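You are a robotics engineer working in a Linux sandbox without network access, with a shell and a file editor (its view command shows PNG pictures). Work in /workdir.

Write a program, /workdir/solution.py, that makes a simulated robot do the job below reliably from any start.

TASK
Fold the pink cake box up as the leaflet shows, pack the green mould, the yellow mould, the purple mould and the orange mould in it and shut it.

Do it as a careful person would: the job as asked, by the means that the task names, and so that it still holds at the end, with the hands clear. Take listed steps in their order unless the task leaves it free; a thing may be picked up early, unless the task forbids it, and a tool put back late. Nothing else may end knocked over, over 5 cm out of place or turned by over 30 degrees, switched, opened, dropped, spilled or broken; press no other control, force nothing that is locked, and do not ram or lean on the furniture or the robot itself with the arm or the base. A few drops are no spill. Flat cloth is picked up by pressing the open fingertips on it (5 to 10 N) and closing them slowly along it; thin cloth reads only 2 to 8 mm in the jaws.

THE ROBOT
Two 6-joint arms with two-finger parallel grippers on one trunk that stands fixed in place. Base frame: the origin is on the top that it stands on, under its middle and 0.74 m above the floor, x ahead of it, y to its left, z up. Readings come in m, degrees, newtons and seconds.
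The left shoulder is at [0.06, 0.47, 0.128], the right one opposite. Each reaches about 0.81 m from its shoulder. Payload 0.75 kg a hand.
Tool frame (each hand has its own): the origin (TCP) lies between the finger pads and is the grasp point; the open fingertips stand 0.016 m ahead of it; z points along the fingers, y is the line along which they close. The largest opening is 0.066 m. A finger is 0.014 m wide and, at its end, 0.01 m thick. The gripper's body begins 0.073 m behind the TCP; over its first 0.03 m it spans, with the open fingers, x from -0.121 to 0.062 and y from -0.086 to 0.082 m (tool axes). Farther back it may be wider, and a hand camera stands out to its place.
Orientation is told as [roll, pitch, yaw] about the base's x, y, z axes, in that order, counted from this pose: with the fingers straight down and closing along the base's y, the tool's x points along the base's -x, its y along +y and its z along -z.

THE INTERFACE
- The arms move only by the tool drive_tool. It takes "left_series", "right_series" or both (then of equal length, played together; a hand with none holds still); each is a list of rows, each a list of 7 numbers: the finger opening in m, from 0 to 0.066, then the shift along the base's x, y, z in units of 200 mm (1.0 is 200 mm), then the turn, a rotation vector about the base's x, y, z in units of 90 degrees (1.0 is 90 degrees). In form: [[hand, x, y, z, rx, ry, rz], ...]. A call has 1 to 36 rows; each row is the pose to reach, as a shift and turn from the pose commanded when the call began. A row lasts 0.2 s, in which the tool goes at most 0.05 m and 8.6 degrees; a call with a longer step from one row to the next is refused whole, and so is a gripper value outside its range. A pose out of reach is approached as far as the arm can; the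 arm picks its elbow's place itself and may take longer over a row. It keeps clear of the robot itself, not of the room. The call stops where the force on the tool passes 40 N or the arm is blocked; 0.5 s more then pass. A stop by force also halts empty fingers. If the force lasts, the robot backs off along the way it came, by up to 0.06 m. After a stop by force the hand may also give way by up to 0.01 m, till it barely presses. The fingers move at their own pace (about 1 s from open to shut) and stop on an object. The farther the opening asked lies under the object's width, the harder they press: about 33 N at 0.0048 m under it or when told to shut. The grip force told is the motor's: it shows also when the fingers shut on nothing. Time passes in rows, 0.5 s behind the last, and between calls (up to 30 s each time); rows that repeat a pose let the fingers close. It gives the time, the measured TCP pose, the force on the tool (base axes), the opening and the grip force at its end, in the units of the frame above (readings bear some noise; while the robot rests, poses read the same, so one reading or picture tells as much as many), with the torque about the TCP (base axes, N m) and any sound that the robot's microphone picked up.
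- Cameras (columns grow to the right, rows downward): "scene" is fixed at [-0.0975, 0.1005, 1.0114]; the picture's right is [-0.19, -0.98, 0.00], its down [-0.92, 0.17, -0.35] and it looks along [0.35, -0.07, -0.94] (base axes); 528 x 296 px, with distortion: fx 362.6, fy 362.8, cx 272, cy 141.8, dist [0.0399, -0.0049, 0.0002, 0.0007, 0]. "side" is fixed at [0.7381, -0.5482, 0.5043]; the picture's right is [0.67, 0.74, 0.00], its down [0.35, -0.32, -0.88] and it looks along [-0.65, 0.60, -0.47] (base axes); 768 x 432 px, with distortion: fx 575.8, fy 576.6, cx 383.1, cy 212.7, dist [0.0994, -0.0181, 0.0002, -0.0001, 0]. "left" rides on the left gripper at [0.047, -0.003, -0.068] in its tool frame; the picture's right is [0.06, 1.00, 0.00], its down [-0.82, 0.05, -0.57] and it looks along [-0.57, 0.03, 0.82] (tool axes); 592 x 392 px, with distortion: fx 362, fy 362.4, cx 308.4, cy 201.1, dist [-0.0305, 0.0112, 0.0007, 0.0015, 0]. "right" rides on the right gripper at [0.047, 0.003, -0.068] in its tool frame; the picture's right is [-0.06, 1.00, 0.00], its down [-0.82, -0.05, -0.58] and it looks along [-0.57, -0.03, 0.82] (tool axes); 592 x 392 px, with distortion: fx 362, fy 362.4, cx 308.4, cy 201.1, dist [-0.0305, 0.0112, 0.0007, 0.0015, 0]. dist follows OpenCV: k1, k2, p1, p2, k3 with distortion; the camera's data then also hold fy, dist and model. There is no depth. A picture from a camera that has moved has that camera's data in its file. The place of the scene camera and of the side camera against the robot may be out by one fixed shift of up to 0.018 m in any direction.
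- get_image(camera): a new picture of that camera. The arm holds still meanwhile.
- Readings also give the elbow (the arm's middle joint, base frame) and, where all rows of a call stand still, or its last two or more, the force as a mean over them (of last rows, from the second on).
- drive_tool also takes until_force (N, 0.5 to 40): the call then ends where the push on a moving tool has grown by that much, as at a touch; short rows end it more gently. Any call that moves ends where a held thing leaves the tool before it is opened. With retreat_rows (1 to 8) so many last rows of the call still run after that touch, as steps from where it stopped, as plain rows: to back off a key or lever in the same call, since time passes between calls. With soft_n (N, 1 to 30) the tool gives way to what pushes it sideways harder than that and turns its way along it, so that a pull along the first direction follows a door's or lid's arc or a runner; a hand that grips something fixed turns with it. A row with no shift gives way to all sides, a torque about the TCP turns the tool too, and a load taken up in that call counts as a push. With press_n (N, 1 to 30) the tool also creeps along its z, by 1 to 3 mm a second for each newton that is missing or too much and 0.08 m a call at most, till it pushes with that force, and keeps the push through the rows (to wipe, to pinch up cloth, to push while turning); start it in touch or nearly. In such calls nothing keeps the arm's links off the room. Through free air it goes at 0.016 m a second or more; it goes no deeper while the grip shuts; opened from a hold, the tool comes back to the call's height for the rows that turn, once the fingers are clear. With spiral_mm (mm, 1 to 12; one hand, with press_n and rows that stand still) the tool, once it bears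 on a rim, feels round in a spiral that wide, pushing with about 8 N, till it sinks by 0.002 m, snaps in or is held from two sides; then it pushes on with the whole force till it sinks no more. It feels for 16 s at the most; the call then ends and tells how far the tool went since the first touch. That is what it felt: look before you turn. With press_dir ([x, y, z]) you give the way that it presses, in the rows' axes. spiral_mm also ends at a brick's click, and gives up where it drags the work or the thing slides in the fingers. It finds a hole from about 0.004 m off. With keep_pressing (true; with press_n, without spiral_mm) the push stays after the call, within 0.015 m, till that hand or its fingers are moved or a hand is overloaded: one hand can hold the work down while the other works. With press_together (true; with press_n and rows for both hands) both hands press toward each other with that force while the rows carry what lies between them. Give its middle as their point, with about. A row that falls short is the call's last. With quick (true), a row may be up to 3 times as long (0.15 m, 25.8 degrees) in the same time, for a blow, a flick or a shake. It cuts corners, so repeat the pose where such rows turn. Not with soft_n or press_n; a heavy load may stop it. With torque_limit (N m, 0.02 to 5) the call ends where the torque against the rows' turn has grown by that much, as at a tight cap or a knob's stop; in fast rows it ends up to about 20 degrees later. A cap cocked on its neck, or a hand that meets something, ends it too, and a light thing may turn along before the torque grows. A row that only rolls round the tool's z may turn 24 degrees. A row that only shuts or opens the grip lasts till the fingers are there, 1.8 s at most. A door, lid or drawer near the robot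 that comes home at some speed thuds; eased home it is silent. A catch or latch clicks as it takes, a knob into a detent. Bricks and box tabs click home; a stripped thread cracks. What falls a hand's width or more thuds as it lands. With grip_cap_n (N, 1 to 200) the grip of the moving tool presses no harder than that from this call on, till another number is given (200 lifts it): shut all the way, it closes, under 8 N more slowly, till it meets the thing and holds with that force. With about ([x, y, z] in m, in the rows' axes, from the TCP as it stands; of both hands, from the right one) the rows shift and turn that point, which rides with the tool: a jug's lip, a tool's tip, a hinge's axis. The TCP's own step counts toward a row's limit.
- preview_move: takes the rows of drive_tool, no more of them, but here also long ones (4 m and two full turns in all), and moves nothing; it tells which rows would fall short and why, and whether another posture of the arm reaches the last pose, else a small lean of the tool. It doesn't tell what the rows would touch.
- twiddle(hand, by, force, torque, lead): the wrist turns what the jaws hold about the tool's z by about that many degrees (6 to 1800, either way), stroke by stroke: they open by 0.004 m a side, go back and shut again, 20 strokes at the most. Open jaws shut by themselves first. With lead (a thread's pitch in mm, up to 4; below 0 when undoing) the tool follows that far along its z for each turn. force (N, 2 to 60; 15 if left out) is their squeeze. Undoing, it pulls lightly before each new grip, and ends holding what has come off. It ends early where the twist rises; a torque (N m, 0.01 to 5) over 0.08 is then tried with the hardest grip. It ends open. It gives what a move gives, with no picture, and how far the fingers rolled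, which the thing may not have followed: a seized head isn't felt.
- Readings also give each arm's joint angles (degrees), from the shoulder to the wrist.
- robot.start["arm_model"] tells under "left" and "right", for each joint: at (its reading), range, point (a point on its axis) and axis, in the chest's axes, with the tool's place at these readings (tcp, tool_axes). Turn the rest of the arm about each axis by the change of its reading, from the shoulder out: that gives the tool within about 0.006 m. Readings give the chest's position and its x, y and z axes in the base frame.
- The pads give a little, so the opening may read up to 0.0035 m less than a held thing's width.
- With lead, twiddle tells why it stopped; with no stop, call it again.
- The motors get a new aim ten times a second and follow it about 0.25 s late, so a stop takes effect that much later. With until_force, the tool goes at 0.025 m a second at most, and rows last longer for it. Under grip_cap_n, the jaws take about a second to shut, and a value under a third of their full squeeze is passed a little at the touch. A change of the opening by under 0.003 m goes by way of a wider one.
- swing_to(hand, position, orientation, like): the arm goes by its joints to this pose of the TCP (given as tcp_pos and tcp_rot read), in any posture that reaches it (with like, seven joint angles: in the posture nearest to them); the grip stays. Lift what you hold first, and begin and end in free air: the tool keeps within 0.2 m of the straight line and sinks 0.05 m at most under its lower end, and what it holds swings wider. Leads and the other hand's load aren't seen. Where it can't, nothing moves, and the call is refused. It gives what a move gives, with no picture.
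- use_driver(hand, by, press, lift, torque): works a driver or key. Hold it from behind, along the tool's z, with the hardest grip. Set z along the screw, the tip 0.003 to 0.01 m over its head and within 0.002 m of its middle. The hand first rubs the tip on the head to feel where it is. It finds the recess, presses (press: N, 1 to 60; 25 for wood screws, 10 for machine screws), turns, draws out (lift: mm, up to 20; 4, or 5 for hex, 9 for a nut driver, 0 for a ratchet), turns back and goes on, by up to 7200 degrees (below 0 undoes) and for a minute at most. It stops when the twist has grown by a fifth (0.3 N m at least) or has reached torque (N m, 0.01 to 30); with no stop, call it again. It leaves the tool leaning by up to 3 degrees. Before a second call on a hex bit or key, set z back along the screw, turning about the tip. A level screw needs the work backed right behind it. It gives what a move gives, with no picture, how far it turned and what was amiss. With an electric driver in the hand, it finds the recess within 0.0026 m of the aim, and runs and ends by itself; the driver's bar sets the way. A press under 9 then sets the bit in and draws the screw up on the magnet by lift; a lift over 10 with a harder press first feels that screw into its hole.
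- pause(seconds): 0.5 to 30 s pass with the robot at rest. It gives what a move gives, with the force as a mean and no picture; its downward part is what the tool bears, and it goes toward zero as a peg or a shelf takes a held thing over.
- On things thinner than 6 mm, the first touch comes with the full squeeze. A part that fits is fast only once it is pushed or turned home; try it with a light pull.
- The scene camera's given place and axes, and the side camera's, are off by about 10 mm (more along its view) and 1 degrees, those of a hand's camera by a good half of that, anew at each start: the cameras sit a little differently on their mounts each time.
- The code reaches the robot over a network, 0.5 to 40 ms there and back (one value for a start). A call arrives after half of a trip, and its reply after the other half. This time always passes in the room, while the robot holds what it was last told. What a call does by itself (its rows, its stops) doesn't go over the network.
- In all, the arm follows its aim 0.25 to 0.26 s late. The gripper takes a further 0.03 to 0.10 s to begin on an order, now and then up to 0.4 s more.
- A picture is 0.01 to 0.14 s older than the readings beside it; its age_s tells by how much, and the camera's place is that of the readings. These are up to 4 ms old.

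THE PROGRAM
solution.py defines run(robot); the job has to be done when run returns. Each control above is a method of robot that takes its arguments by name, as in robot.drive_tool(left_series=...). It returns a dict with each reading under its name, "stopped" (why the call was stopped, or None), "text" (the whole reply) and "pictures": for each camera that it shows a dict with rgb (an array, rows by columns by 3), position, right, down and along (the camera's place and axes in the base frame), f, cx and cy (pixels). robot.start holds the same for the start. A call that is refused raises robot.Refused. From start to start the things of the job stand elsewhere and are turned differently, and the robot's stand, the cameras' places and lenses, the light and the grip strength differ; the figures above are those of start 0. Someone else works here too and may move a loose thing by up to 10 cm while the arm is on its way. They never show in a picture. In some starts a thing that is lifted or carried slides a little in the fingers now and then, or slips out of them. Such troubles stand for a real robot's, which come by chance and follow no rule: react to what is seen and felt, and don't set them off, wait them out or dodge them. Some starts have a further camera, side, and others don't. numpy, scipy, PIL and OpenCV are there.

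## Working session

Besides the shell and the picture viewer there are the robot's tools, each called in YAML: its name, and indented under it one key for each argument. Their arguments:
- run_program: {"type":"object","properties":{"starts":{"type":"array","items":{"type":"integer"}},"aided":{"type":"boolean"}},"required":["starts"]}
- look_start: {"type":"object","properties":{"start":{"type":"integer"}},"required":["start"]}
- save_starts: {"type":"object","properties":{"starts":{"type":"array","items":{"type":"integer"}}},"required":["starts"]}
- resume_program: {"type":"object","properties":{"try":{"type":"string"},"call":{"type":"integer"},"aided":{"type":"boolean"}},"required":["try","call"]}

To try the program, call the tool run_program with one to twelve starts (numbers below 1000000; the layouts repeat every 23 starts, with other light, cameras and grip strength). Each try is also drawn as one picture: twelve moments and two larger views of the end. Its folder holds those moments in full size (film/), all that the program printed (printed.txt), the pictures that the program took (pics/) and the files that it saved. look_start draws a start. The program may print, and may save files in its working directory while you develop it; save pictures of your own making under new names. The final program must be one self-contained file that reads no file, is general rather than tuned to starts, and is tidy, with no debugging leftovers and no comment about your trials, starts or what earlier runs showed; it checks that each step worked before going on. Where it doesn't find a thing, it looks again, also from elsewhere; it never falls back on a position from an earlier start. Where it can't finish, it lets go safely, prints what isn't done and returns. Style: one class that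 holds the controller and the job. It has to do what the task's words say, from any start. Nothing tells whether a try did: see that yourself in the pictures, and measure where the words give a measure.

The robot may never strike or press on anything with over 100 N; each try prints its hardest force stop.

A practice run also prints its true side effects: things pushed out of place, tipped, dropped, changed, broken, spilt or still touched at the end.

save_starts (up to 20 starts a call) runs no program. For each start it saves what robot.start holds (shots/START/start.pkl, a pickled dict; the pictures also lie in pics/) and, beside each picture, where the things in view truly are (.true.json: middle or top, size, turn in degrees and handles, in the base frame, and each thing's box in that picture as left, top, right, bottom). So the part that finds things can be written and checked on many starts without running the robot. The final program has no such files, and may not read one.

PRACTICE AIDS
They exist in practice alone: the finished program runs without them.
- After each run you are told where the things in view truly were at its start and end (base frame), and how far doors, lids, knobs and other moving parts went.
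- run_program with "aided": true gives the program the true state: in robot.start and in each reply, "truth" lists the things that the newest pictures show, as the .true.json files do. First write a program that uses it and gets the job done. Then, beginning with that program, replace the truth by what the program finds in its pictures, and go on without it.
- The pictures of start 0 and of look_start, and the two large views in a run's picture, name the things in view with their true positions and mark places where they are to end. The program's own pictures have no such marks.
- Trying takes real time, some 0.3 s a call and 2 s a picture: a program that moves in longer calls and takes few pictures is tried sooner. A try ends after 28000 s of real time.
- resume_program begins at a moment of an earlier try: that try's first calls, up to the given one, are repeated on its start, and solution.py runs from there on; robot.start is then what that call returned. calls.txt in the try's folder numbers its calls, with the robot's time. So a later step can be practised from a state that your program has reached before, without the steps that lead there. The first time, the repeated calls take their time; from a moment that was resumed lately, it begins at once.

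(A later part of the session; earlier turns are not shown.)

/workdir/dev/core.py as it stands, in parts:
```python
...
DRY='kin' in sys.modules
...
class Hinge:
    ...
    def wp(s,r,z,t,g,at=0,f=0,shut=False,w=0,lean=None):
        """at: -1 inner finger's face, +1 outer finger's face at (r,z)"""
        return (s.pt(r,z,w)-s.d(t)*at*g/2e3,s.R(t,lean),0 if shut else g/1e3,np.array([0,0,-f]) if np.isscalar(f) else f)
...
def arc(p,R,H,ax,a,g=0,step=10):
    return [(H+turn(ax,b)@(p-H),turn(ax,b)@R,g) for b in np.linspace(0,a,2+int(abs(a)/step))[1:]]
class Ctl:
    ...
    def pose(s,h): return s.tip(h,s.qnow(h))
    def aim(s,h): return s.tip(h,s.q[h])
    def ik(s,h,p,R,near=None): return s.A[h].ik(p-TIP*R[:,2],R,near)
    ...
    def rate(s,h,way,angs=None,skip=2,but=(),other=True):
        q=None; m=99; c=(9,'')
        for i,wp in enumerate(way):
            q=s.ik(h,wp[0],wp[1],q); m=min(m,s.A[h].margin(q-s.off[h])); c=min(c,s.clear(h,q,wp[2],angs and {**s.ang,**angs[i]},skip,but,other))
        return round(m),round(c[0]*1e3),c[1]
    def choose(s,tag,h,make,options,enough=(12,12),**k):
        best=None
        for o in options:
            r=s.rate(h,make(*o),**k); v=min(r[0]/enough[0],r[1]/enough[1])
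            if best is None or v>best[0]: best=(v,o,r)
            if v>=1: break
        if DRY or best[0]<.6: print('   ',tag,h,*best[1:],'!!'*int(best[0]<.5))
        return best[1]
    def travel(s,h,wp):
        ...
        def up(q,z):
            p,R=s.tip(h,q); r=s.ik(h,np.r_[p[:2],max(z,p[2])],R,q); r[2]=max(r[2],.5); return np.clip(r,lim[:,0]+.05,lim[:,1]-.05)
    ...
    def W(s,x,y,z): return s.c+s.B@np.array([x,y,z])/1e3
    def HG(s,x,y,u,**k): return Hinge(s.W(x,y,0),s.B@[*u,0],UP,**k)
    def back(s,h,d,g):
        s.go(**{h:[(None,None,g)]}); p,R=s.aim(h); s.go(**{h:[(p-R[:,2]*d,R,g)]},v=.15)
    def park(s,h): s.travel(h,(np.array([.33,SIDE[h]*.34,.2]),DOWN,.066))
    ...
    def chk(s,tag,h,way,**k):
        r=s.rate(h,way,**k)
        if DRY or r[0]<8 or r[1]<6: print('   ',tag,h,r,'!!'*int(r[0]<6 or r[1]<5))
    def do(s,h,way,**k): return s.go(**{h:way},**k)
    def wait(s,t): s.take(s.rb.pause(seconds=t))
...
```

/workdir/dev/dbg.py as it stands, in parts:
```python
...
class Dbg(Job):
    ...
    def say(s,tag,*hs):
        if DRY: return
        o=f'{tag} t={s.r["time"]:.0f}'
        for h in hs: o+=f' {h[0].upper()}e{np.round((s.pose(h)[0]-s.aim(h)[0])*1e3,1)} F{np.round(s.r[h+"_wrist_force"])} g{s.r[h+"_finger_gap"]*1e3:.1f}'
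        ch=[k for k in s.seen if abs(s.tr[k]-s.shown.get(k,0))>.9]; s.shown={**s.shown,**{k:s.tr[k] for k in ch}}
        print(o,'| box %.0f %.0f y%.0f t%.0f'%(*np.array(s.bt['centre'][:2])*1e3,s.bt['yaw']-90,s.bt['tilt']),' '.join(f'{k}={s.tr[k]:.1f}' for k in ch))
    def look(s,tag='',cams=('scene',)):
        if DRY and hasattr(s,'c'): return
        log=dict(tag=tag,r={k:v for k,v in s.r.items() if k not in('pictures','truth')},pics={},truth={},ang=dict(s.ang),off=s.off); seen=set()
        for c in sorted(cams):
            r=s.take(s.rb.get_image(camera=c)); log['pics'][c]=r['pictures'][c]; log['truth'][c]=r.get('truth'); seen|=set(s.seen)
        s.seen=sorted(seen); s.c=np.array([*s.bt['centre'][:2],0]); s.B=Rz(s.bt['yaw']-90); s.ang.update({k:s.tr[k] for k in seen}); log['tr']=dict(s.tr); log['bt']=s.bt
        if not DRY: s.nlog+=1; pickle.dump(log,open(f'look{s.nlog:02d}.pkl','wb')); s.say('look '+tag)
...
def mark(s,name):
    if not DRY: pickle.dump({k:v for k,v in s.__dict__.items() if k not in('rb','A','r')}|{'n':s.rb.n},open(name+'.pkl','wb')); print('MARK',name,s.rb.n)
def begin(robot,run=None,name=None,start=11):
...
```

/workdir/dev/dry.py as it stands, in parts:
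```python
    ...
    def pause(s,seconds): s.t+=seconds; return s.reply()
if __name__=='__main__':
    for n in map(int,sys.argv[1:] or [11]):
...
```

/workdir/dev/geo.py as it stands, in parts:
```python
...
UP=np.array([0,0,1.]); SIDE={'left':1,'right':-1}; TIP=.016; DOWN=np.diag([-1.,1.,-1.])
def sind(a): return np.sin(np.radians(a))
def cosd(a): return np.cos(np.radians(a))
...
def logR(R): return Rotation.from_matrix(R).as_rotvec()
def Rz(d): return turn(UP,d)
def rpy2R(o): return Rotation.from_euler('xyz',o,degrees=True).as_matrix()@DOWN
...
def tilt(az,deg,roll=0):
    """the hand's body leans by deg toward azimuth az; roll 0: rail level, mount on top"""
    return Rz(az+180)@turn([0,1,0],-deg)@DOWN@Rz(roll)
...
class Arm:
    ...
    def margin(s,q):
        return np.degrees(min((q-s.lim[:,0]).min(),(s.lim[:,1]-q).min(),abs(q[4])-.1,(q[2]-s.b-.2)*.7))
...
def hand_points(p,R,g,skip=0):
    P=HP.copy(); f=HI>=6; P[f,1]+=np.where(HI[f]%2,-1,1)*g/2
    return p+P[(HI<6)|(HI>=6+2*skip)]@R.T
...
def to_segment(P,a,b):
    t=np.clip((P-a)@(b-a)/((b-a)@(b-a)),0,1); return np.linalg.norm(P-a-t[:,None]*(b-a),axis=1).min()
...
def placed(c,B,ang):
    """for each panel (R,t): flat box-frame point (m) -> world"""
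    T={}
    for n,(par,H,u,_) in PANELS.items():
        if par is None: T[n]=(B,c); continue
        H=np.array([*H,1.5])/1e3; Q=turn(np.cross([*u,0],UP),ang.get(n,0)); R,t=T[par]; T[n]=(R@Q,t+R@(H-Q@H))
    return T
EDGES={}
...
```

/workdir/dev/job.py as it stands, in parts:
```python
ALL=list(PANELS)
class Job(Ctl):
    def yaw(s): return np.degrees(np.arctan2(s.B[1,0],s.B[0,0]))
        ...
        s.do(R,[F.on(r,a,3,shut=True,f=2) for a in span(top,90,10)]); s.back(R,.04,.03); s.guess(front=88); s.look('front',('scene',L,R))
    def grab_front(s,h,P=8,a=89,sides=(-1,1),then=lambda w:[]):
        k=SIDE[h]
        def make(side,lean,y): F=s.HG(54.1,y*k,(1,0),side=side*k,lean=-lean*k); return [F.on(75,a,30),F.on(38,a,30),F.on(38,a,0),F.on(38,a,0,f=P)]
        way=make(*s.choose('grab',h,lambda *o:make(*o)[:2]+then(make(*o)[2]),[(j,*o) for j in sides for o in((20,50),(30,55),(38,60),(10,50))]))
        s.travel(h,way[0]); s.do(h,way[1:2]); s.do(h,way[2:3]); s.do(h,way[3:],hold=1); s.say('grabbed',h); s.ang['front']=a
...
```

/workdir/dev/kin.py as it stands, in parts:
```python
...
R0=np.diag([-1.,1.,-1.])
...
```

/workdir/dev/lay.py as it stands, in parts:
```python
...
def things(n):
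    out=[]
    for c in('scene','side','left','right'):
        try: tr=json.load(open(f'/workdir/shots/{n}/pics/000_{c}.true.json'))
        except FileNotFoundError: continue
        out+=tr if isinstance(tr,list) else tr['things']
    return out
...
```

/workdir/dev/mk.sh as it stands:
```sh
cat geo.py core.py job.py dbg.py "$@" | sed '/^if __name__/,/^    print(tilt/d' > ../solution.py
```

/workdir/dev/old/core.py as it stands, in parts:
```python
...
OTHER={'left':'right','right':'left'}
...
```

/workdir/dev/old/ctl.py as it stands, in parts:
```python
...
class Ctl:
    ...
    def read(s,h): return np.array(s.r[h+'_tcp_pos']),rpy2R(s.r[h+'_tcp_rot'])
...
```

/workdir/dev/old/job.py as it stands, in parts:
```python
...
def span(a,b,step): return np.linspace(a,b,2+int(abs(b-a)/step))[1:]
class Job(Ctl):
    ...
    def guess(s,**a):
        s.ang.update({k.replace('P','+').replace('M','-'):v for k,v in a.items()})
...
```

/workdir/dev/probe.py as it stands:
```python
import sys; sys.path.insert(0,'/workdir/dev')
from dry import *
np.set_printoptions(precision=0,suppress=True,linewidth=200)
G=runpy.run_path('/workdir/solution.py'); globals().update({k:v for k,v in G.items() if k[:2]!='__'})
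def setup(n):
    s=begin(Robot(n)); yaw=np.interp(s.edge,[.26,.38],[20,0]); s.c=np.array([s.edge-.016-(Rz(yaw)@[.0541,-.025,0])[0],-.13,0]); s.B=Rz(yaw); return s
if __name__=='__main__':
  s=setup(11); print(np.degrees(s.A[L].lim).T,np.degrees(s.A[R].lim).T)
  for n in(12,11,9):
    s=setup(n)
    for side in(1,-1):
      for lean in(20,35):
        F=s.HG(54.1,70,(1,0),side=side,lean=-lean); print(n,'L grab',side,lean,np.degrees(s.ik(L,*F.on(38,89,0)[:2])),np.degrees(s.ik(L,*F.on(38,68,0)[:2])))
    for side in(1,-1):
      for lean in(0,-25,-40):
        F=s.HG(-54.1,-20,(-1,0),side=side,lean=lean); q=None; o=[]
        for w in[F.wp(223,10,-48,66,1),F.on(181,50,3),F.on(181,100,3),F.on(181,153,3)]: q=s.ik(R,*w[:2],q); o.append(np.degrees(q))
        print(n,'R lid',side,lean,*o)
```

```bash
cd /workdir/dev; cat >> geo.py <<'E'
E
python3 - <<'E'
s=open('geo.py').read()
s=s.replace("if __name__=='__main__':","""FINGERS=np.array([(x*np.interp(d,[10,28,44,62],[7,13,19,26]),y*np.interp(d,[26,44,62],[10,15,21]),-d) for d in range(0,63,2) for x,y in product((-1,0,1),repeat=2) if x or y])/1e3
def tangent(T,name,xy,Q):
    \"\"\"where the shut fingertips must be to touch the panel's outer face, at its point xy\"\"\"
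    R,t=T[name]; p=t+R@[xy[0]/1e3,xy[1]/1e3,0]; X=(p+FINGERS@Q.T-t)@R
    return p-R[:,2]*X[(X[:,:2]@EDGES[name][0].T-EDGES[name][1]).max(1)<.001,2].max()
if __name__=='__main__':""")
open('geo.py','w').write(s)
s=open('job.py').read()
s+='''    def shift(s,h,c,yaw):
        p,Q=s.aim(h); f=s.F[h]; y0=s.yaw(); turn_=lambda u:Rz(u*(yaw-y0))
        s.do(h,[(p,Q,0,-2*UP)]+[(s.c+u*(c-s.c)+turn_(u)@(p-s.c),turn_(u)@Q,0,-2*UP) for u in(.25,.5,.75,1)]+[(None,None,0,f)]); s.c=np.array(c,float); s.B=Rz(yaw)
    def let_go(s,h):
        p,Q=s.aim(h); s.do(h,[(p,Q,0)]); s.back(h,.045,.03)
    def ear_way(s,name,k,rho,az,lean,roll,top=160):
        j=1 if name=='fear' else -1; n=name+SG[k]; e0=s.ang.get(n,0)-14; way=[]; angs=[]
        for e in(e0,*span(e0,top,13),*span(top,66,24)):
            u=np.clip((e+10)/130,0,1); mix=lambda v:v[0]+u*(v[1]-v[0]); Q=s.B@tilt(k*mix(az),mix(lean),k*mix(roll))
            way.append((tangent(placed(s.c,s.B,{**s.ang,n:e}),n,(j*83,k*(105+mix(rho))),Q),Q,0)); angs.append({n:e})
        out=lambda w:(w[0]-.045*w[1][:,2],w[1],0)
        return [out(way[0])]+way+[out(way[-1])],angs[:1]+angs+angs[-1:]
    def ear(s,name,k):
        h=HAND[k]; n=name+SG[k]
        options=[((33,33),(a,a),(t,t),(r,r)) for a,t,r in((0,12,180),(30,15,210),(0,12,0),(45,20,45))] if name=='fear' else [((40,34),(a,b),(t,u),(0,r)) for t,a in((45,95),(52,100),(40,90)) for b,u,r in((55,35,0),(40,30,0),(60,45,0),(45,25,-30),(45,25,30))]
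        way,angs=s.ear_way(name,k,*s.choose(n,h,lambda *o:s.ear_way(name,k,*o)[0],options,but=[n],enough=(12,10))); i=int(np.argmax([a[n] for a in angs]))+1
        s.travel(h,way[0]); s.do(h,way[1:i],v=.07); s.wait(3); s.say('ear over',h); s.do(h,way[i:],v=.1); s.ang[n]=88; s.say('ear free',h)
    def flap(s,th,ta,ia,d,off=1.5):
        """point on the outer face of the inner wall, d from its crease, and that wall's direction"""
        a=th+ta+ia; e=lambda x:np.array([cosd(x),sind(x)])
        return (*([0,1.5]+56.1*e(th)+6.8*e(th+ta)+d*e(a)+off*e(a-90)),a)
    def flap_up(s,k):
        h=HAND[k]; o=OTHER[h]; names=[n+SG[k] for n in('outer','top','inner')]
        def make(x,lean):
            F=s.HG(x,108.2*k,(0,k),side=k,lean=lean*k)
            def P(th,ta):
                r,z,a=s.flap(th,ta,ta,28); t=np.clip(a-105,-50,-10); return F.wp(r+10*cosd(t),z+10*sind(t),t,0)
            return [F.wp(135,42,-50,0),F.wp(88,42,-50,0)]+[P(a,.35*a) for a in span(20,90,10)]+[P(90,45),F.wp(20,85,-10,0),F.wp(65,90,-10,0),F.wp(70,125,-10,0)]
        way=make(*s.choose('flap',h,make,[(8,12),(8,20),(15,12)],but=names)); s.travel(h,way[0])
        p,Q=s.aim(o); f=s.F[o]; up=arc(p,Q,s.W(0,-k*(110 if s.ang.get('inner'+SG[-k],0)>45 else 229),0),s.B[:,0],k*(14 if s.ang.get('inner'+SG[-k],0)>45 else 11)); s.chk('lift',o,up,but=ALL,other=False)
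        s.do(o,[(p,Q,0)]+up); s.say('lifted',o); s.do(h,way[1:2]); s.do(o,up[:-1][::-1]+[(p,Q,0),(p,Q,0,f*1.5)]); s.say('under',h,o)
        s.do(h,way[2:-3],v=.06); s.say('pushed',h,o); s.do(h,way[-3:],v=.12); s.do(o,[(p,Q,0,f)]); s.ang.update(zip(names,(45,32,10))); s.say('free',h)
    def roll(s,k):
        h=HAND[k]; names=[n+SG[k] for n in('outer','top','inner')]
        def make(x,lean):
            F=s.HG(x,108.2*k,(0,k),side=k,lean=lean*k)
            def P(th,ta): r,z,a=s.flap(th,ta,ta,28); return F.wp(r+10,z,0,64,-1)
            def D(a,t,out,ta=100,f=0): r,z,a=s.flap(90,ta,a-90-ta,47); return F.wp(r,z,t,min(64,(1.5+out-r)*cosd(t)+(58-z)*sind(t)),-1,f=f)
            return [F.wp(92,122,0,64,-1),F.wp(92,72,0,64,-1)]+[P(a,.35*a) for a in(70,80,90)]+[P(90,40),F.wp(-35,70,0,64,-1),F.wp(-52,66,0,64,-1),
                    D(190,0,14,f=1),D(205,0,8,f=2),D(220,3,3,f=2),D(235,6,0,f=2),D(245,10,0,85),D(255,11,0,72),D(270,11,0,70)]
        way=make(*s.choose('roll',h,make,[(4,12),(6,16),(8,20)],but=names,enough=(10,8)))
        s.travel(h,way[0]); s.do(h,way[1:8],v=.06); s.say('over',h); s.do(h,way[8:12],v=.03); s.wait(8); s.say('held',h); s.do(h,way[12:14],v=.03); s.say('down',h)
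        s.do(h,[(*way[14][:2],0)],hold=3); s.say('squeezed',h); mark(s,'squeezed'+SG[k])
        g=s.r[h+'_finger_gap']-.003; p=s.pose(h)[0]; Q=way[14][1]; s.do(h,[(p,Q,g,-3*UP)],hold=1)
        for i in range(3): s.do(h,[(p,Q,g+x*.0031,-3*UP) for x in np.linspace(i,i+1,9)[1:]]); s.say('ease',h)
        s.do(h,[(p,Q,.04)]); s.do(h,[(p-.06*Q[:,2],Q,.04)]); s.ang.update(zip(names,(90,80,100))); s.say('away')
'''
open('job.py','w').write(s)
E
cat > e.py <<'E'
def run(robot):
    if DRY:
        s=begin(robot); yaw=np.interp(s.edge,[.26,.38],[20,0]); s.c=np.array([s.edge-.035-(Rz(yaw)@[.0541,-.025,0])[0],-.125,0]); s.B=Rz(yaw); s.guess(front=88,back=91,tuck=-11,fearP=-12,fearM=-12,bearP=-27,bearM=-27); s.park(L); s.park(R)
    else: s=begin(robot,'053','back'); s.guess(bearP=-27,fearP=-12)
    s.grab_front(L); s.look('held'); s.ear('bear',-1); s.ear('fear',-1); s.look('ears-',('scene','side')); mark(s,'ears-')
    s.let_go(L); s.park(L); s.grab_front(R); s.look('held'); s.ear('bear',1); s.ear('fear',1); s.look('ears+',('scene','side')); mark(s,'ears+')
    s.flap_up(1); s.shift(R,np.array([min(.26,s.edge-.065),-.06,0]),0); s.look('flap+',('scene','side')); mark(s,'flap+'); s.roll(1); s.look('roll+',('scene','side')); mark(s,'roll+')
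    if not DRY: return
    s.park(L); s.shift(R,np.array([s.c[0],0,0]),0); s.let_go(R); s.park(R); s.grab_front(L); s.flap_up(-1); s.roll(-1)
E
sh mk.sh e.py; python3 dry.py 11 12 9 22
```

```text
== start 11
    grab left (-1, 20, 50) (19, 13, 'front') 
    bear- right ((40, 34), (95, 55), (45, 35), (0, 0)) (16, 0, 'lid') !!
    fear- right ((33, 33), (0, 0), (12, 12), (180, 180)) (48, 3, 'front') !!
    grab right (-1, 20, 50) (41, 14, 'front') 
    bear+ left ((40, 34), (95, 55), (45, 35), (0, 0)) (5, 0, 'lid') !!
    fear+ left ((33, 33), (30, 30), (15, 15), (210, 210)) (13, 2, 'front') !!
    flap left (8, 12) (21, 13, 'lid') 
    lift right (41, 73, 'table') 
    roll left (4, 12) (29, 3, 'fear+') !!
    grab left (-1, 20, 50) (39, 14, 'front') 
    flap right (8, 12) (39, 13, 'lid') 
    lift left (31, 61, 'table') 
    roll right (4, 12) (39, 3, 'fear-') !!
178 s 81 calls
== start 12
    grab left (1, 20, 50) (40, 13, 'front') 
    bear- right ((40, 34), (90, 55), (40, 35), (0, 0)) (14, -25, 'foot') !!
    fear- right ((33, 33), (0, 0), (12, 12), (180, 180)) (50, 2, 'hand') !!
    grab right (-1, 20, 50) (40, 14, 'front') 
    bear+ left ((40, 34), (90, 55), (40, 35), (0, 0)) (3, -34, 'pole') !!
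  !! travel clearance left (np.float64(-0.005436682588234902), 'pole')
    fear+ left ((33, 33), (0, 0), (12, 12), (180, 180)) (32, 3, 'front') !!
    flap left (8, 20) (14, 0, 'mould') !!
    lift right (42, 73, 'table') 
    roll left (4, 12) (34, 3, 'fear+') !!
  !! travel clearance left (np.float64(-0.0014988928158692792), 'tuck')
    grab left (-1, 20, 50) (33, 14, 'front') 
    flap right (8, 12) (27, 13, 'lid') 
    lift left (25, 61, 'table') 
    roll right (4, 12) (44, 3, 'fear-') !!
178 s 81 calls
== start 9
    grab left (-1, 30, 55) (23, 13, 'front') 
    bear- right ((40, 34), (95, 55), (45, 35), (0, 0)) (23, 0, 'lid') !!
    fear- right ((33, 33), (0, 0), (12, 12), (180, 180)) (43, 3, 'front') !!
    grab right (-1, 20, 50) (44, 14, 'front') 
    bear+ left ((40, 34), (95, 55), (45, 35), (0, 0)) (10, 0, 'lid') !!
    fear+ left ((33, 33), (45, 45), (20, 20), (45, 45)) (5, 0, 'lid') !!
    flap left (8, 12) (9, 13, 'lid') 
    lift right (44, 73, 'table') 
    roll left (4, 12) (29, 3, 'fear+') !!
    grab left (-1, 20, 50) (39, 14, 'front') 
    flap right (8, 12) (39, 13, 'lid') 
    lift left (31, 61, 'table') 
    roll right (4, 12) (39, 3, 'fear-') !!
178 s 81 calls
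== start 22
    grab left (-1, 20, 50) (23, 13, 'front') 
    bear- right ((40, 34), (95, 55), (45, 35), (0, 0)) (14, 0, 'lid') !!
    fear- right ((33, 33), (0, 0), (12, 12), (180, 180)) (48, 3, 'front') !!
    grab right (-1, 20, 50) (41, 14, 'front') 
    bear+ left ((40, 34), (90, 55), (40, 35), (0, 0)) (4, 0, 'lid') !!
    fear+ left ((33, 33), (0, 0), (12, 12), (180, 180)) (11, 3, 'front') !!
    flap left (8, 12) (27, 2, 'mould') !!
    lift right (41, 73, 'table') 
    roll left (4, 12) (29, 3, 'fear+') !!
    grab left (-1, 20, 50) (40, 14, 'front') 
    flap right (8, 12) (39, 13, 'lid') 
    lift left (31, 42, 'mould') 
    roll right (4, 12) (39, 3, 'fear-') !!
178 s 81 calls
```

```bash
cd /workdir/dev; cat > /tmp/b.py <<'E'
import sys; sys.path.insert(0,'/workdir/dev')
from probe import *
S=[]
for n,k,c,yaw in((11,1,(.29,-.125),0),(11,-1,(.29,-.125),0),(12,1,(.2,-.125),0),(12,-1,(.195,-.09),18)):
    s=setup(n); s.c=np.array([*c,0]); s.B=Rz(yaw); s.guess(front=88,back=91,tuck=-11,fearP=-12,fearM=-12,bearP=-27,bearM=-27); s.park(L); s.park(R); s.grab_front(HAND[-k]); S.append((s,k))
for e,rho in((-40,40),(0,42),(25,42),(50,40),(80,36),(120,34),(160,34)):
    res=[]
    for az,t,r in product(range(-20,141,20),(15,25,35,45,55),range(-90,181,30)):
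        v=[]
        for s,k in S:
            n='bear'+SG[k]; Q=s.B@tilt(k*az,t,k*r); p=tangent(placed(s.c,s.B,{**s.ang,n:e}),n,(-83,k*(105+rho)),Q)
            v.append(s.rate(HAND[k],[(p,Q,0)],but=[n],skip=3))
            if v[-1][1]<3 or v[-1][0]<5: break
        if len(v)>=2: res.append((len(v),round(min(min(x[0]/1.2,x[1]) for x in v),1),az,t,r))
    print(e,[x[1:] for x in sorted(res)[::-1] if x[0]==4 and x[1]>6][:22],'|',sorted([x[1:] for x in res if x[0]<4])[::-1][:3])
E
python3 /tmp/b.py | grep -v grab
```

```text
-40 [(15.8, 80, 55, 0), (13, 120, 15, -60), (12, 80, 55, -90), (8, 100, 25, -60), (8, 100, 15, -60), (8, 80, 55, -30), (8, 80, 55, -60), (7, 120, 25, -60), (7, 80, 45, -90), (6.7, 100, 35, 180), (6.7, 100, 35, 0)] | [(3.3, 120, 35, 90), (3.3, 120, 35, -90), (2.5, 120, 35, 120)]
0 [(23, 60, 55, -30), (20.0, 80, 55, 0), (20.0, 80, 55, -30), (19, 60, 55, 0), (16, 40, 55, -30), (15, 40, 55, 0), (13, 60, 45, 120), (13, 60, 45, -60), (12, 80, 55, -60), (12, 60, 55, 120), (12, 60, 55, -60), (11.7, 80, 45, 0), (11.7, 80, 45, -30), (11.7, 80, 45, -60), (11.7, 80, 45, -90), (11, 80, 55, -90), (11, 80, 45, 150), (11, 60, 55, 90), (11, 60, 55, -90), (11, 60, 45, 0), (11, 60, 45, -30), (10, 80, 45, 180)] | [(2, 140, 35, 0), (2, 120, 45, -30), (1.7, 80, 45, 60)]
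25 [(25, 60, 45, 120), (25, 60, 45, -60), (24, 60, 45, -30), (23, 60, 55, -30), (22, 60, 45, 0), (21.7, 80, 55, -30), (20.8, 80, 55, 0), (20, 40, 45, 120), (20, 40, 45, 0), (20, 40, 45, -60), (19, 60, 55, 0), (18, 60, 45, -90), (18, 40, 45, -30), (17, 40, 45, 90), (17, 40, 45, -90), (15, 40, 55, 0), (14, 20, 45, 0), (13.3, 80, 45, 120), (13.3, 80, 45, 0), (13.3, 80, 45, -30), (13.3, 80, 45, -60), (13.3, 80, 45, -90)] | [(3.3, 140, 45, -60), (3.3, 80, 35, 120), (2.5, 100, 55, -60)]
50 [(25, 60, 45, -30), (24, 40, 45, 0), (23, 40, 45, -30), (21.7, 80, 55, -30), (21, 60, 55, -30), (21, 60, 45, 0), (21, 40, 45, 120), (21, 40, 45, -60), (21, 40, 45, -90), (19, 80, 55, 0), (19, 60, 55, 0), (18, 60, 45, 120), (18, 60, 45, -60), (18, 60, 45, -90), (18, 40, 35, 150), (17, 20, 35, 150), (16, 40, 55, 0), (15.8, 40, 45, 90), (15.0, 80, 45, 0), (15.0, 80, 45, -30), (15, 60, 35, 150), (15, 60, 35, -30)] | [(3.3, 60, 45, 60), (3, 80, 35, 120), (2.5, 100, 55, 0)]
80 [(24, 60, 45, -30), (22, 40, 45, -30), (22, 40, 35, 150), (22, 40, 35, -30), (20, 80, 55, -30), (20, 60, 55, -30), (19, 60, 45, 0), (18, 80, 55, 0), (18, 60, 55, 0), (18, 40, 45, 120), (18, 40, 45, -60), (18, 20, 35, 150), (17, 60, 45, -90), (17, 40, 45, 0), (16, 20, 45, 120), (15, 60, 35, 180), (15, 40, 45, -90), (15, 40, 35, 180), (14.2, 40, 45, 90), (14, 20, 35, 180), (13.3, 0, 35, 120), (13, 60, 45, 150)] | [(3.3, 100, 45, 60), (3.3, 60, 25, 60), (3.3, 40, 45, 30)]
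120 [(15, 40, 35, 180), (12, 80, 55, 0), (12, 60, 45, -90), (11, 60, 55, -30), (10, 40, 45, 150), (10, 40, 45, 120), (10, 20, 45, 120), (9, 60, 55, 0), (9, 60, 15, 60), (9, 20, 35, 150), (9, 0, 25, 150), (8, 40, 45, 180), (8, 40, 45, 90), (8, 40, 45, -90), (8, 20, 35, 180), (8, 0, 25, 180), (7, 80, 55, 90), (7, 80, 55, -30), (7, 80, 55, -90), (7, 60, 55, 90), (7, 60, 55, -90), (7, 40, 45, -30)] | [(3.3, 80, 45, 60), (3.3, 80, 35, 60), (3.3, 20, 35, 30)]
160 [(8, 60, 55, -90)] | [(-3.3, 60, 35, 60), (-3.3, 40, 25, 60)]
```

```bash
cd /workdir/dev; sed -i 's/for o in((20,50),(30,55),(38,60),(10,50))/for o in((20,y),(30,y+5),(38,y+10),(10,y))/; s/def grab_front(s,h,P=8,a=89,/def grab_front(s,h,P=8,a=89,y=50,/' job.py; sh mk.sh e.py; cat > /tmp/b.py <<'E'
import sys; sys.path.insert(0,'/workdir/dev')
from probe import *
S=[]
for n,k,c,yaw in((11,1,(.27,-.1),0),(11,-1,(.29,-.125),0),(12,1,(.2,-.1),0),(12,-1,(.195,-.09),18)):
    s=setup(n); s.c=np.array([*c,0]); s.B=Rz(yaw); s.guess(front=88,back=91,tuck=-11,fearP=-12,fearM=-12,bearP=-27,bearM=-27); s.park(L); s.park(R); s.grab_front(HAND[-k],y=72); S.append((s,k))
def ev(e,rho,az,t,r):
    v=[]
    for s,k in S:
        n='bear'+SG[k]; Q=s.B@tilt(k*az,t,k*r); p=tangent(placed(s.c,s.B,{**s.ang,n:e}),n,(-83,k*(105+rho)),Q)
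        v.append(s.rate(HAND[k],[(p,Q,0)],but=[n],skip=3))
    return v
for o in((0,25,180),(20,30,180),(40,35,180),(40,35,0),(40,45,-30),(60,45,-30),(60,55,0),(60,55,-30),(60,45,-60),(45,45,-75),(70,55,-15)):
    for e in(110,158): print(o,e,ev(e,36,*o))
E
python3 /tmp/b.py
```

```text
    grab right (-1, 20, 72) (39, 13, 'front') 
    grab left (-1, 20, 72) (25, 13, 'front') 
    grab right (-1, 20, 72) (34, 13, 'front') 
    grab left (1, 20, 72) (36, 13, 'front') 
(0, 25, 180) 110 [(25, 10, 'lid'), (50, 10, 'lid'), (32, 10, 'wing+'), (50, 10, 'wing-')]
(0, 25, 180) 158 [(19, 1, 'lid'), (51, 1, 'lid'), (28, 1, 'lid'), (50, 1, 'lid')]
(20, 30, 180) 110 [(30, 13, 'front'), (53, 13, 'front'), (37, 13, 'front'), (51, 13, 'front')]
(20, 30, 180) 158 [(27, 0, 'lid'), (54, 0, 'lid'), (33, 0, 'lid'), (53, 0, 'lid')]
(40, 35, 180) 110 [(36, 14, 'fear+'), (57, 14, 'fear-'), (43, 14, 'fear+'), (56, 14, 'fear-')]
(40, 35, 180) 158 [(34, 5, 'lid'), (57, 5, 'lid'), (40, 5, 'lid'), (57, 5, 'lid')]
(40, 35, 0) 110 [(36, 1, 'tuck'), (43, 1, 'tuck'), (43, 1, 'tuck'), (40, 1, 'tuck')]
(40, 35, 0) 158 [(34, 0, 'tuck'), (47, 0, 'tuck'), (40, 0, 'tuck'), (44, 0, 'tuck')]
(40, 45, -30) 110 [(34, 14, 'fear+'), (52, 14, 'fear-'), (40, 14, 'fear+'), (50, 14, 'fear-')]
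(40, 45, -30) 158 [(32, 0, 'fear+'), (52, 0, 'fear-'), (38, 0, 'fear+'), (52, 0, 'fear-')]
(60, 45, -30) 110 [(42, 5, 'wing+'), (49, 5, 'wing-'), (37, 5, 'wing+'), (51, 5, 'wing-')]
(60, 45, -30) 158 [(40, 0, 'wing+'), (49, 0, 'wing-'), (36, 0, 'wing+'), (50, 0, 'wing-')]
(60, 55, 0) 110 [(40, 13, 'fear+'), (32, 13, 'fear-'), (42, 13, 'fear+'), (31, 13, 'fear-')]
(60, 55, 0) 158 [(38, 4, 'fear+'), (33, 4, 'fear-'), (40, 4, 'fear+'), (32, 4, 'fear-')]
(60, 55, -30) 110 [(40, 15, 'fear+'), (50, 15, 'fear-'), (42, 15, 'fear+'), (52, 15, 'fear-')]
(60, 55, -30) 158 [(38, 0, 'fear+'), (49, 0, 'fear-'), (40, 0, 'fear+'), (50, 0, 'fear-')]
(60, 45, -60) 110 [(42, 2, 'wing+'), (49, 2, 'wing-'), (37, 2, 'wing+'), (51, 2, 'wing-')]
(60, 45, -60) 158 [(40, 0, 'wing+'), (49, 0, 'wing-'), (36, 0, 'wing+'), (50, 0, 'wing-')]
(45, 45, -75) 110 [(36, 10, 'fear+'), (54, 10, 'fear-'), (43, 10, 'fear+'), (52, 10, 'fear-')]
(45, 45, -75) 158 [(34, 1, 'fear+'), (54, 1, 'fear-'), (40, 1, 'fear+'), (54, 1, 'fear-')]
(70, 55, -15) 110 [(40, 16, 'fear+'), (43, 16, 'fear-'), (34, 16, 'fear+'), (45, 16, 'fear-')]
(70, 55, -15) 158 [(38, 0, 'wing+'), (42, 0, 'wing-'), (32, 0, 'wing+'), (44, 0, 'wing-')]
```

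```bash
cd /workdir/dev; python3 - <<'E'
s=open('/tmp/b.py').read(); s=s[:s.index('for o in((0,25')]
s+='''for e,rho,os in((-42,42,((90,45),(90,52),(80,50),(70,50),(100,42))),(0,42,((80,45),(70,45),(70,52))),(40,40,((60,45),(50,42))),(90,36,((40,38),(30,38))),(130,35,((15,36),(25,38))),(160,35,((0,36),(10,38),(15,40)))):
    for az,t in os: print(e,az,t,ev(e,rho,az,t,180-az))
'''
exec(s)
E
```

```text
    grab right (-1, 20, 72) (39, 13, 'front') 
    grab left (-1, 20, 72) (25, 13, 'front') 
    grab right (-1, 20, 72) (34, 13, 'front') 
    grab left (1, 20, 72) (36, 13, 'front') 
-42 90 45 [(9, 13, 'wing+'), (17, 13, 'wing-'), (2, 13, 'wing+'), (18, -5, 'foot')]
-42 90 52 [(16, 18, 'table'), (15, 6, 'foot'), (13, 18, 'table'), (16, -14, 'foot')]
-42 80 50 [(21, 10, 'wing+'), (20, -7, 'foot'), (14, 10, 'wing+'), (21, -17, 'foot')]
-42 70 50 [(29, 1, 'wing+'), (25, 1, 'wing-'), (22, 1, 'wing+'), (26, -3, 'foot')]
-42 100 42 [(-1, 9, 'wing+'), (12, 9, 'wing-'), (-2, 9, 'wing+'), (15, 9, 'wing-')]
0 80 45 [(23, 14, 'wing+'), (26, 2, 'foot'), (15, 14, 'wing+'), (28, 5, 'foot')]
0 70 45 [(32, 18, 'wing+'), (31, 13, 'foot'), (24, 18, 'wing+'), (33, 18, 'wing-')]
0 70 52 [(36, 16, 'table'), (31, 13, 'foot'), (30, 16, 'table'), (33, 16, 'table')]
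40 60 45 [(43, 20, 'wing+'), (42, 20, 'wing-'), (36, 20, 'wing+'), (45, 20, 'wing-')]
40 50 42 [(46, 24, 'wing+'), (47, 24, 'wing-'), (43, 24, 'wing+'), (49, 24, 'wing-')]
90 40 38 [(38, 11, 'wing+'), (56, 11, 'wing-'), (44, 11, 'wing+'), (54, 11, 'wing-')]
90 30 38 [(34, 18, 'fear+'), (52, 18, 'fear-'), (41, 18, 'fear+'), (49, 18, 'fear-')]
130 15 36 [(24, 6, 'front'), (47, 6, 'front'), (32, 6, 'front'), (45, 6, 'front')]
130 25 38 [(28, 8, 'front'), (50, 8, 'front'), (35, 8, 'front'), (48, 8, 'front')]
160 0 36 [(13, 12, 'lid'), (42, 12, 'lid'), (23, 12, 'lid'), (41, 12, 'lid')]
160 10 38 [(19, 9, 'fear+'), (44, 9, 'fear-'), (27, 9, 'fear+'), (43, 9, 'fear-')]
160 15 40 [(21, 5, 'fear+'), (45, 5, 'fear-'), (29, 5, 'fear+'), (43, 5, 'fear-')]
```

```bash
cd /workdir/dev; cat > /tmp/b.py <<'E'
import sys; sys.path.insert(0,'/workdir/dev')
from lay import *
EDGE=[.348,.35,.354,.366,.352,.384,.3,.412,.314,.422,.336,.378,.266,.372,.358,.362,.38,.368,.416,.42,.362,.338,.356]
def board(n):
    tr=things(n); M=np.unique([t['centre'] for t in tr if t['name']=='mould'],axis=0)
    return ([t for t in tr if 'board' in t['name']]+[dict(centre=M.mean(0),yaw=np.degrees(np.arctan2(*(M[0]-M.mean(0))[1::-1]))+45)])[0]
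for n in range(23):
    w=board(n); Wb=Rz(w['yaw'])[:2,:2]; o=[]
    for half,yaw in((.229,0),(.229,10),(.229,20),(.229,-10),(.12,0)):
        P=np.array([(x,y) for x in np.linspace(-.055,.055,9) for y in np.linspace(0,half,24)]); cx=min(.28,EDGE[n]-.065)
        for y in np.arange(-.2,.15,.005):
            X=[cx,y]+P@Rz(yaw)[:2,:2].T
            if (np.abs((X-w['centre'][:2])@Wb)-.085).max(1).min()<.008: break
        o.append(round(float(y-.005),3))
    print(n,EDGE[n],o)
E
python3 /tmp/b.py
```

```text
0 0.348 [0.015, -0.08, -0.075, 0.14, 0.125]
1 0.35 [-0.015, -0.035, -0.04, 0.015, 0.095]
2 0.354 [-0.055, -0.055, -0.06, -0.06, 0.05]
3 0.366 [0.0, -0.02, -0.03, 0.03, 0.11]
4 0.352 [-0.08, -0.08, -0.075, -0.07, 0.03]
5 0.384 [-0.03, -0.035, -0.03, -0.035, 0.075]
6 0.3 [-0.05, -0.055, -0.055, -0.055, 0.06]
7 0.412 [0.01, 0.01, 0.015, 0.005, 0.12]
8 0.314 [0.14, -0.005, -0.055, 0.14, 0.14]
9 0.422 [0.14, -0.01, -0.005, 0.14, 0.14]
10 0.336 [0.0, -0.04, -0.04, 0.12, 0.105]
11 0.378 [0.14, 0.05, 0.025, 0.14, 0.14]
12 0.266 [-0.005, -0.03, -0.025, 0.14, 0.105]
13 0.372 [-0.045, -0.055, -0.05, -0.02, 0.065]
14 0.358 [0.14, 0.07, 0.02, 0.14, 0.14]
15 0.362 [0.14, 0.065, -0.025, 0.14, 0.14]
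16 0.38 [0.14, 0.14, 0.055, 0.14, 0.14]
17 0.368 [-0.055, -0.06, -0.05, -0.055, 0.055]
18 0.416 [-0.03, -0.025, -0.03, 0.04, 0.08]
19 0.42 [0.14, 0.14, -0.07, 0.14, 0.14]
20 0.362 [0.14, 0.14, -0.08, 0.14, 0.14]
21 0.338 [0.14, 0.0, -0.02, 0.14, 0.14]
22 0.356 [-0.065, -0.07, -0.065, -0.045, 0.045]
```

```bash
cd /workdir/dev; python3 - <<'E'
s=open('job.py').read()
i=s.index("    def ear_way"); j=s.index("    def flap(s")
s=s[:i]+'''    def ear_way(s,name,k,az,lean,rho,top=160):
        j=1 if name=='fear' else -1; n=name+SG[k]; e0=s.ang.get(n,0)-14; way=[]; angs=[]
        for e in(e0,*span(e0,top,13),*span(top,66,24)):
            mix=lambda v:np.interp(e,[-40,0,50,100,150],np.resize(v,5)); Q=s.B@tilt(k*mix(az),mix(lean),180-k*mix(az))
            way.append((tangent(placed(s.c,s.B,{**s.ang,n:e}),n,(j*83,k*(105+mix(rho))),Q),Q,0)); angs.append({n:e})
        out=lambda w:(w[0]-.045*w[1][:,2],w[1],0)
        return [out(way[0])]+way+[out(way[-1])],angs[:1]+angs+angs[-1:]
    def ear(s,name,k):
        h=HAND[k]; n=name+SG[k]
        options=[(a,t,34) for a,t in((0,12),(40,16),(55,24))] if name=='fear' else [((a,a-12,50,28,5),(t,t-3,42,36,34),(42,42,40,36,35)) for a,t in((84,49),(88,46),(90,53),(78,52))]
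        way,angs=s.ear_way(name,k,*s.choose(n,h,lambda *o:s.ear_way(name,k,*o)[0],options,but=[n],enough=(12,9),skip=3)); i=int(np.argmax([a[n] for a in angs]))+1
        s.travel(h,way[0]); s.do(h,way[1:i],v=.07); s.wait(3); s.say('ear over',h); s.do(h,way[i:],v=.1); s.ang[n]=88; s.say('ear free',h)
'''+s[j:]
s=s.replace("[P(a,.35*a) for a in span(20,90,10)]","[P(a,.35*a) for a in span(22,90,10)]").replace("t=np.clip(a-105,-50,-10)","t=np.clip(a-100,-46,-10)").replace("F.wp(135,42,-50,0),F.wp(88,42,-50,0)","F.wp(135,44,-48,0),F.wp(86,44,-48,0)")
s=s.replace("up=arc(p,Q,s.W(0,-k*(110 if s.ang.get('inner'+SG[-k],0)>45 else 229),0),s.B[:,0],k*(14 if s.ang.get('inner'+SG[-k],0)>45 else 11))","far,a=(110,15) if s.ang.get('outer'+SG[-k],0)>25 else (229,12); up=arc(p,Q,s.W(0,-k*far,0),s.B[:,0],k*a)")
s=s.replace("but=names,enough=(10,8))","but=names,enough=(10,8),skip=3)")
s+='''    def spot(s,y,yaw=0): return np.array([min(.27,s.edge-.062-.06*sind(abs(yaw))),y,0]),yaw
    def swap(s,h,y=72):
        s.let_go(OTHER[h]); s.park(OTHER[h]); s.grab_front(h,y=y)
'''
open('job.py','w').write(s)
E
cat > e.py <<'E'
def run(robot):
    if DRY:
        s=begin(robot); yaw=np.interp(s.edge,[.26,.38],[20,0]); s.c=np.array([s.edge-.035-(Rz(yaw)@[.0541,-.025,0])[0],-.125,0]); s.B=Rz(yaw); s.guess(front=88,back=91,tuck=-11,fearP=-12,fearM=-12,bearP=-27,bearM=-27); s.park(L); s.park(R)
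    else: s=begin(robot,'053','back'); s.guess(bearP=-27,fearP=-12)
    V=('scene','side')
    s.grab_front(L,y=72); s.shift(L,*s.spot(-.085,np.interp(s.edge,[.26,.34],[15,5]))); s.look('held',V); s.ear('bear',-1); s.ear('fear',-1); s.look('ears-',V); mark(s,'ears-')
    s.swap(R); s.shift(R,*s.spot(-.085)); s.look('held',V); s.ear('bear',1); s.ear('fear',1); s.look('ears+',V); mark(s,'ears+')
    s.flap_up(1); s.shift(R,*s.spot(0)); s.look('flap+',V); mark(s,'flap+'); s.swap(L,50); s.look('held',V); s.flap_up(-1); s.look('flap-',V); mark(s,'flap-'); s.roll(-1); s.look('roll-',V); mark(s,'roll-')
    s.swap(R,50); s.look('held',V); s.roll(1); s.look('roll+',V); mark(s,'roll+')
E
sh mk.sh e.py; python3 dry.py 11 12 9 22 4 | awk '/==|!!|calls|ear/'
```

```text
== start 11
    bear- right ((88, 76, 50, 28, 5), (46, 43, 42, 36, 34), (42, 42, 40, 36, 35)) (22, 3, 'foot') !!
    fear- right (0, 12, 34) (46, 11, 'front') 
    grab right (-1, 10, 72) (49, 12, 'fear-') 
    bear+ left ((84, 72, 50, 28, 5), (49, 46, 42, 36, 34), (42, 42, 40, 36, 35)) (18, 5, 'front') 
    fear+ left (0, 12, 34) (20, 11, 'front') 
    roll right (8, 20) (34, -1, 'hand') !!
    roll left (4, 12) (38, 3, 'fear+') !!
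197 s 89 calls
== start 12
    bear- right ((88, 76, 50, 28, 5), (46, 43, 42, 36, 34), (42, 42, 40, 36, 35)) (16, -25, 'foot') !!
    fear- right (0, 12, 34) (48, 7, 'hand') 
    grab right (-1, 10, 72) (46, 12, 'fear-') 
    bear+ left ((84, 72, 50, 28, 5), (49, 46, 42, 36, 34), (42, 42, 40, 36, 35)) (11, 5, 'front') 
    fear+ left (0, 12, 34) (31, 11, 'front') 
    roll right (8, 20) (40, -1, 'hand') !!
    roll left (4, 12) (43, 3, 'fear+') !!
198 s 89 calls
== start 9
    bear- right ((88, 76, 50, 28, 5), (46, 43, 42, 36, 34), (42, 42, 40, 36, 35)) (22, 3, 'foot') !!
    fear- right (0, 12, 34) (46, 11, 'front') 
    grab right (-1, 10, 72) (49, 12, 'fear-') 
    bear+ left ((84, 72, 50, 28, 5), (49, 46, 42, 36, 34), (42, 42, 40, 36, 35)) (18, 5, 'front') 
    fear+ left (0, 12, 34) (20, 11, 'front') 
    roll right (8, 20) (34, -1, 'hand') !!
    roll left (4, 12) (38, 3, 'fear+') !!
198 s 89 calls
== start 22
    bear- right ((88, 76, 50, 28, 5), (46, 43, 42, 36, 34), (42, 42, 40, 36, 35)) (22, 3, 'foot') !!
    fear- right (0, 12, 34) (46, 11, 'front') 
    grab right (-1, 10, 72) (49, 12, 'fear-') 
    bear+ left ((84, 72, 50, 28, 5), (49, 46, 42, 36, 34), (42, 42, 40, 36, 35)) (18, 5, 'front') 
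    fear+ left (0, 12, 34) (20, 11, 'front') 
    roll right (8, 20) (34, -1, 'hand') !!
    roll left (4, 12) (38, 3, 'fear+') !!
197 s 89 calls
== start 4
    bear- right ((88, 76, 50, 28, 5), (46, 43, 42, 36, 34), (42, 42, 40, 36, 35)) (22, 2, 'foot') !!
    fear- right (0, 12, 34) (46, 11, 'front') 
    grab right (-1, 10, 72) (49, 12, 'fear-') 
    bear+ left ((78, 66, 50, 28, 5), (52, 49, 42, 36, 34), (42, 42, 40, 36, 35)) (21, 4, 'mould') !!
    fear+ left (0, 12, 34) (20, 11, 'front') 
    roll right (8, 20) (34, -1, 'hand') !!
    roll left (4, 12) (38, 3, 'fear+') !!
197 s 89 calls
```

```bash
cd /workdir/dev; python3 - <<'E'
s=open('job.py').read()
s=s.replace("return [out(way[0])]+way+[out(way[-1])]","return [(way[0][0]+s.B@[-.008*(j<0),0,.045],*way[0][1:])]+way+[out(way[-1])]")
s=s.replace("for a,t in((84,49),(88,46),(90,53),(78,52))]","for a,t in((84,49),(88,46),(90,53),(78,52),(98,42),(108,38))]").replace("((a,a-12,50,28,5),(t,t-3,42,36,34)","((a,min(a-12,78),50,28,5),(t,max(t-3,42),42,36,34)")
open('job.py','w').write(s)
E
sh mk.sh e.py; python3 dry.py 12; cat > e2.py <<'E'
def run(robot):
    s=begin(robot); rng=np.random.default_rng(0); out=[]; s.c=np.array([2.,0,0]); s.edge=-1
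    p0=np.array(robot.start['right_tcp_pos']); R0=rpy2R(robot.start['right_tcp_rot']); A=s.A[R]
    while len(out)<160:
        p=np.array([rng.uniform(.03,.3),rng.uniform(-.38,-.15),rng.uniform(.01,.12)]); Q=tilt(rng.uniform(-150,-30),rng.uniform(5,55),rng.choice([0,90,-90,180])+rng.uniform(-20,20)); q=s.ik(R,p,Q)
        P=hand_points(p,Q,0); d=to_segment(P,A.sh-[0,0,.12],A.sh)
        if A.margin(q)<8 or not .07<d<.16 or P[:,2].min()<0: continue
        r=robot.preview_move(right_series=[[0,*((p-TIP*Q[:,2]-p0)/.2).tolist(),*(logR(Q@R0.T)/(np.pi/2)).tolist()]]); out.append((p,Q,q,d,r['text']))
    pickle.dump(out,open('prev.pkl','wb'))
E
sh mk.sh e2.py
```

```text
== start 12
    grab left (1, 20, 72) (39, 13, 'front') 
    bear- right ((88, 76, 50, 28, 5), (46, 43, 42, 36, 34), (42, 42, 40, 36, 35)) (15, -16, 'foot') !!
    fear- right (0, 12, 34) (49, 7, 'hand') 
    grab right (-1, 10, 72) (46, 12, 'fear-') 
    bear+ left ((84, 72, 50, 28, 5), (49, 46, 42, 36, 34), (42, 42, 40, 36, 35)) (7, 5, 'front') 
    fear+ left (0, 12, 34) (31, 11, 'front') 
    flap left (8, 12) (35, 13, 'lid') 
    lift right (39, 77, 'table') 
    grab left (-1, 10, 50) (26, 12, 'inner+') 
    flap right (8, 12) (29, 13, 'lid') 
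    lift left (33, 68, 'table') 
    roll right (8, 20) (40, -1, 'hand') !!
    grab right (-1, 20, 50) (33, 14, 'front') 
    roll left (4, 12) (43, 3, 'fear+') !!
199 s 89 calls
```

run_program:
  starts: [11]
  aided: true

```text
start 11: the program ran to its end; ended at 1 s after 161 calls; force stops 0; side effects: none; picture: runs/054_start11/film.png
truly, at the start (base frame, m): pink cake box middle [0.222, -0.118, 0.002], turned 89.0 degrees; mould middle [0.07, 0.339, 0.02], turned -129.0 degrees; pink cake box inside top [0.218, -0.118, 0.003], turned 89.0 degrees; mould middle [0.017, 0.274, 0.02], turned -122.0 degrees; mould middle [0.135, 0.286, 0.02], turned -115.0 degrees; mould middle [0.083, 0.221, 0.02], turned -108.0 degrees; pink cake box left inner wall middle [0.218, -0.317, 0.002], turned to 0.0 degrees (shut 90.0, open 0.0); pink cake box left front ear middle [0.3, -0.248, 0.002], turned to -0.0 degrees (shut 90.0, open 0.0); pink cake box left wall top middle [0.218, -0.286, 0.002], turned to 0.0 degrees (shut 90.0, open 0.0); pink cake box left outer wall middle [0.219, -0.255, 0.002], turned to -0.0 degrees (shut 90.0, open 0.0); small white board middle [0.076, 0.28, 0.005], turned -129.0 degrees; pink cake box right inner wall middle [0.226, 0.08, 0.002], turned to 0.0 degrees (shut 90.0, open 0.0); pink cake box left back ear middle [0.139, -0.245, 0.002], turned to 0.0 degrees (shut 90.0, open 0.0); pink cake box right wall top middle [0.225, 0.05, 0.002], turned to 0.0 degrees (shut 90.0, open 0.0); pink cake box front wall middle [0.304, -0.12, 0.002], turned to -0.0 degrees (shut 90.0, open 0.0); pink cake box right front ear middle [0.305, 0.009, 0.002], turned to -0.0 degrees (shut 90.0, open 0.0)
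truly, at the end (base frame, m): pink cake box middle [0.222, -0.118, 0.002], turned 89.0 degrees; mould middle [0.07, 0.339, 0.02], turned -129.0 degrees; pink cake box inside top [0.218, -0.118, 0.003], turned 89.0 degrees; mould middle [0.017, 0.274, 0.02], turned -122.0 degrees; mould middle [0.135, 0.286, 0.02], turned -115.0 degrees; mould middle [0.083, 0.221, 0.02], turned -108.0 degrees; pink cake box left inner wall middle [0.218, -0.317, 0.002], turned to 0.0 degrees (shut 90.0, open 0.0); pink cake box left front ear middle [0.3, -0.248, 0.002], turned to -0.0 degrees (shut 90.0, open 0.0); pink cake box left wall top middle [0.218, -0.286, 0.002], turned to 0.0 degrees (shut 90.0, open 0.0); pink cake box left outer wall middle [0.219, -0.255, 0.002], turned to -0.0 degrees (shut 90.0, open 0.0); small white board middle [0.076, 0.28, 0.005], turned -129.0 degrees; pink cake box right inner wall middle [0.226, 0.08, 0.002], turned to 0.0 degrees (shut 90.0, open 0.0); pink cake box left back ear middle [0.139, -0.245, 0.002], turned to 0.0 degrees (shut 90.0, open 0.0); pink cake box right wall top middle [0.225, 0.05, 0.002], turned to 0.0 degrees (shut 90.0, open 0.0); pink cake box front wall middle [0.304, -0.12, 0.002], turned to -0.0 degrees (shut 90.0, open 0.0); pink cake box right front ear middle [0.305, 0.009, 0.002], turned to -0.0 degrees (shut 90.0, open 0.0)
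truly, parts that move: pink cake box left inner wall turns from 90 (shut) to 0 (open) degrees: 0 at the start, 0 to 0 on the way, 0 at the end; pink cake box left front ear turns from 90 (shut) to 0 (open) degrees: -0 at the start, -0 to -0 on the way, -0 at the end; pink cake box left wall top turns from 90 (shut) to 0 (open) degrees: 0 at the start, 0 to 0 on the way, 0 at the end; pink cake box left outer wall turns from 90 (shut) to 0 (open) degrees: -0 at the start, -0 to -0 on the way, -0 at the end; pink cake box right inner wall turns from 90 (shut) to 0 (open) degrees: 0 at the start, 0 to 0 on the way, 0 at the end; pink cake box left back ear turns from 90 (shut) to 0 (open) degrees: 0 at the start, 0 to 0 on the way, 0 at the end; pink cake box right wall top turns from 90 (shut) to 0 (open) degrees: 0 at the start, 0 to 0 on the way, 0 at the end; pink cake box front wall turns from 90 (shut) to 0 (open) degrees: -0 at the start, -0 to -0 on the way, -0 at the end
look start t=0 | box 222 -118 y-1 t0
```

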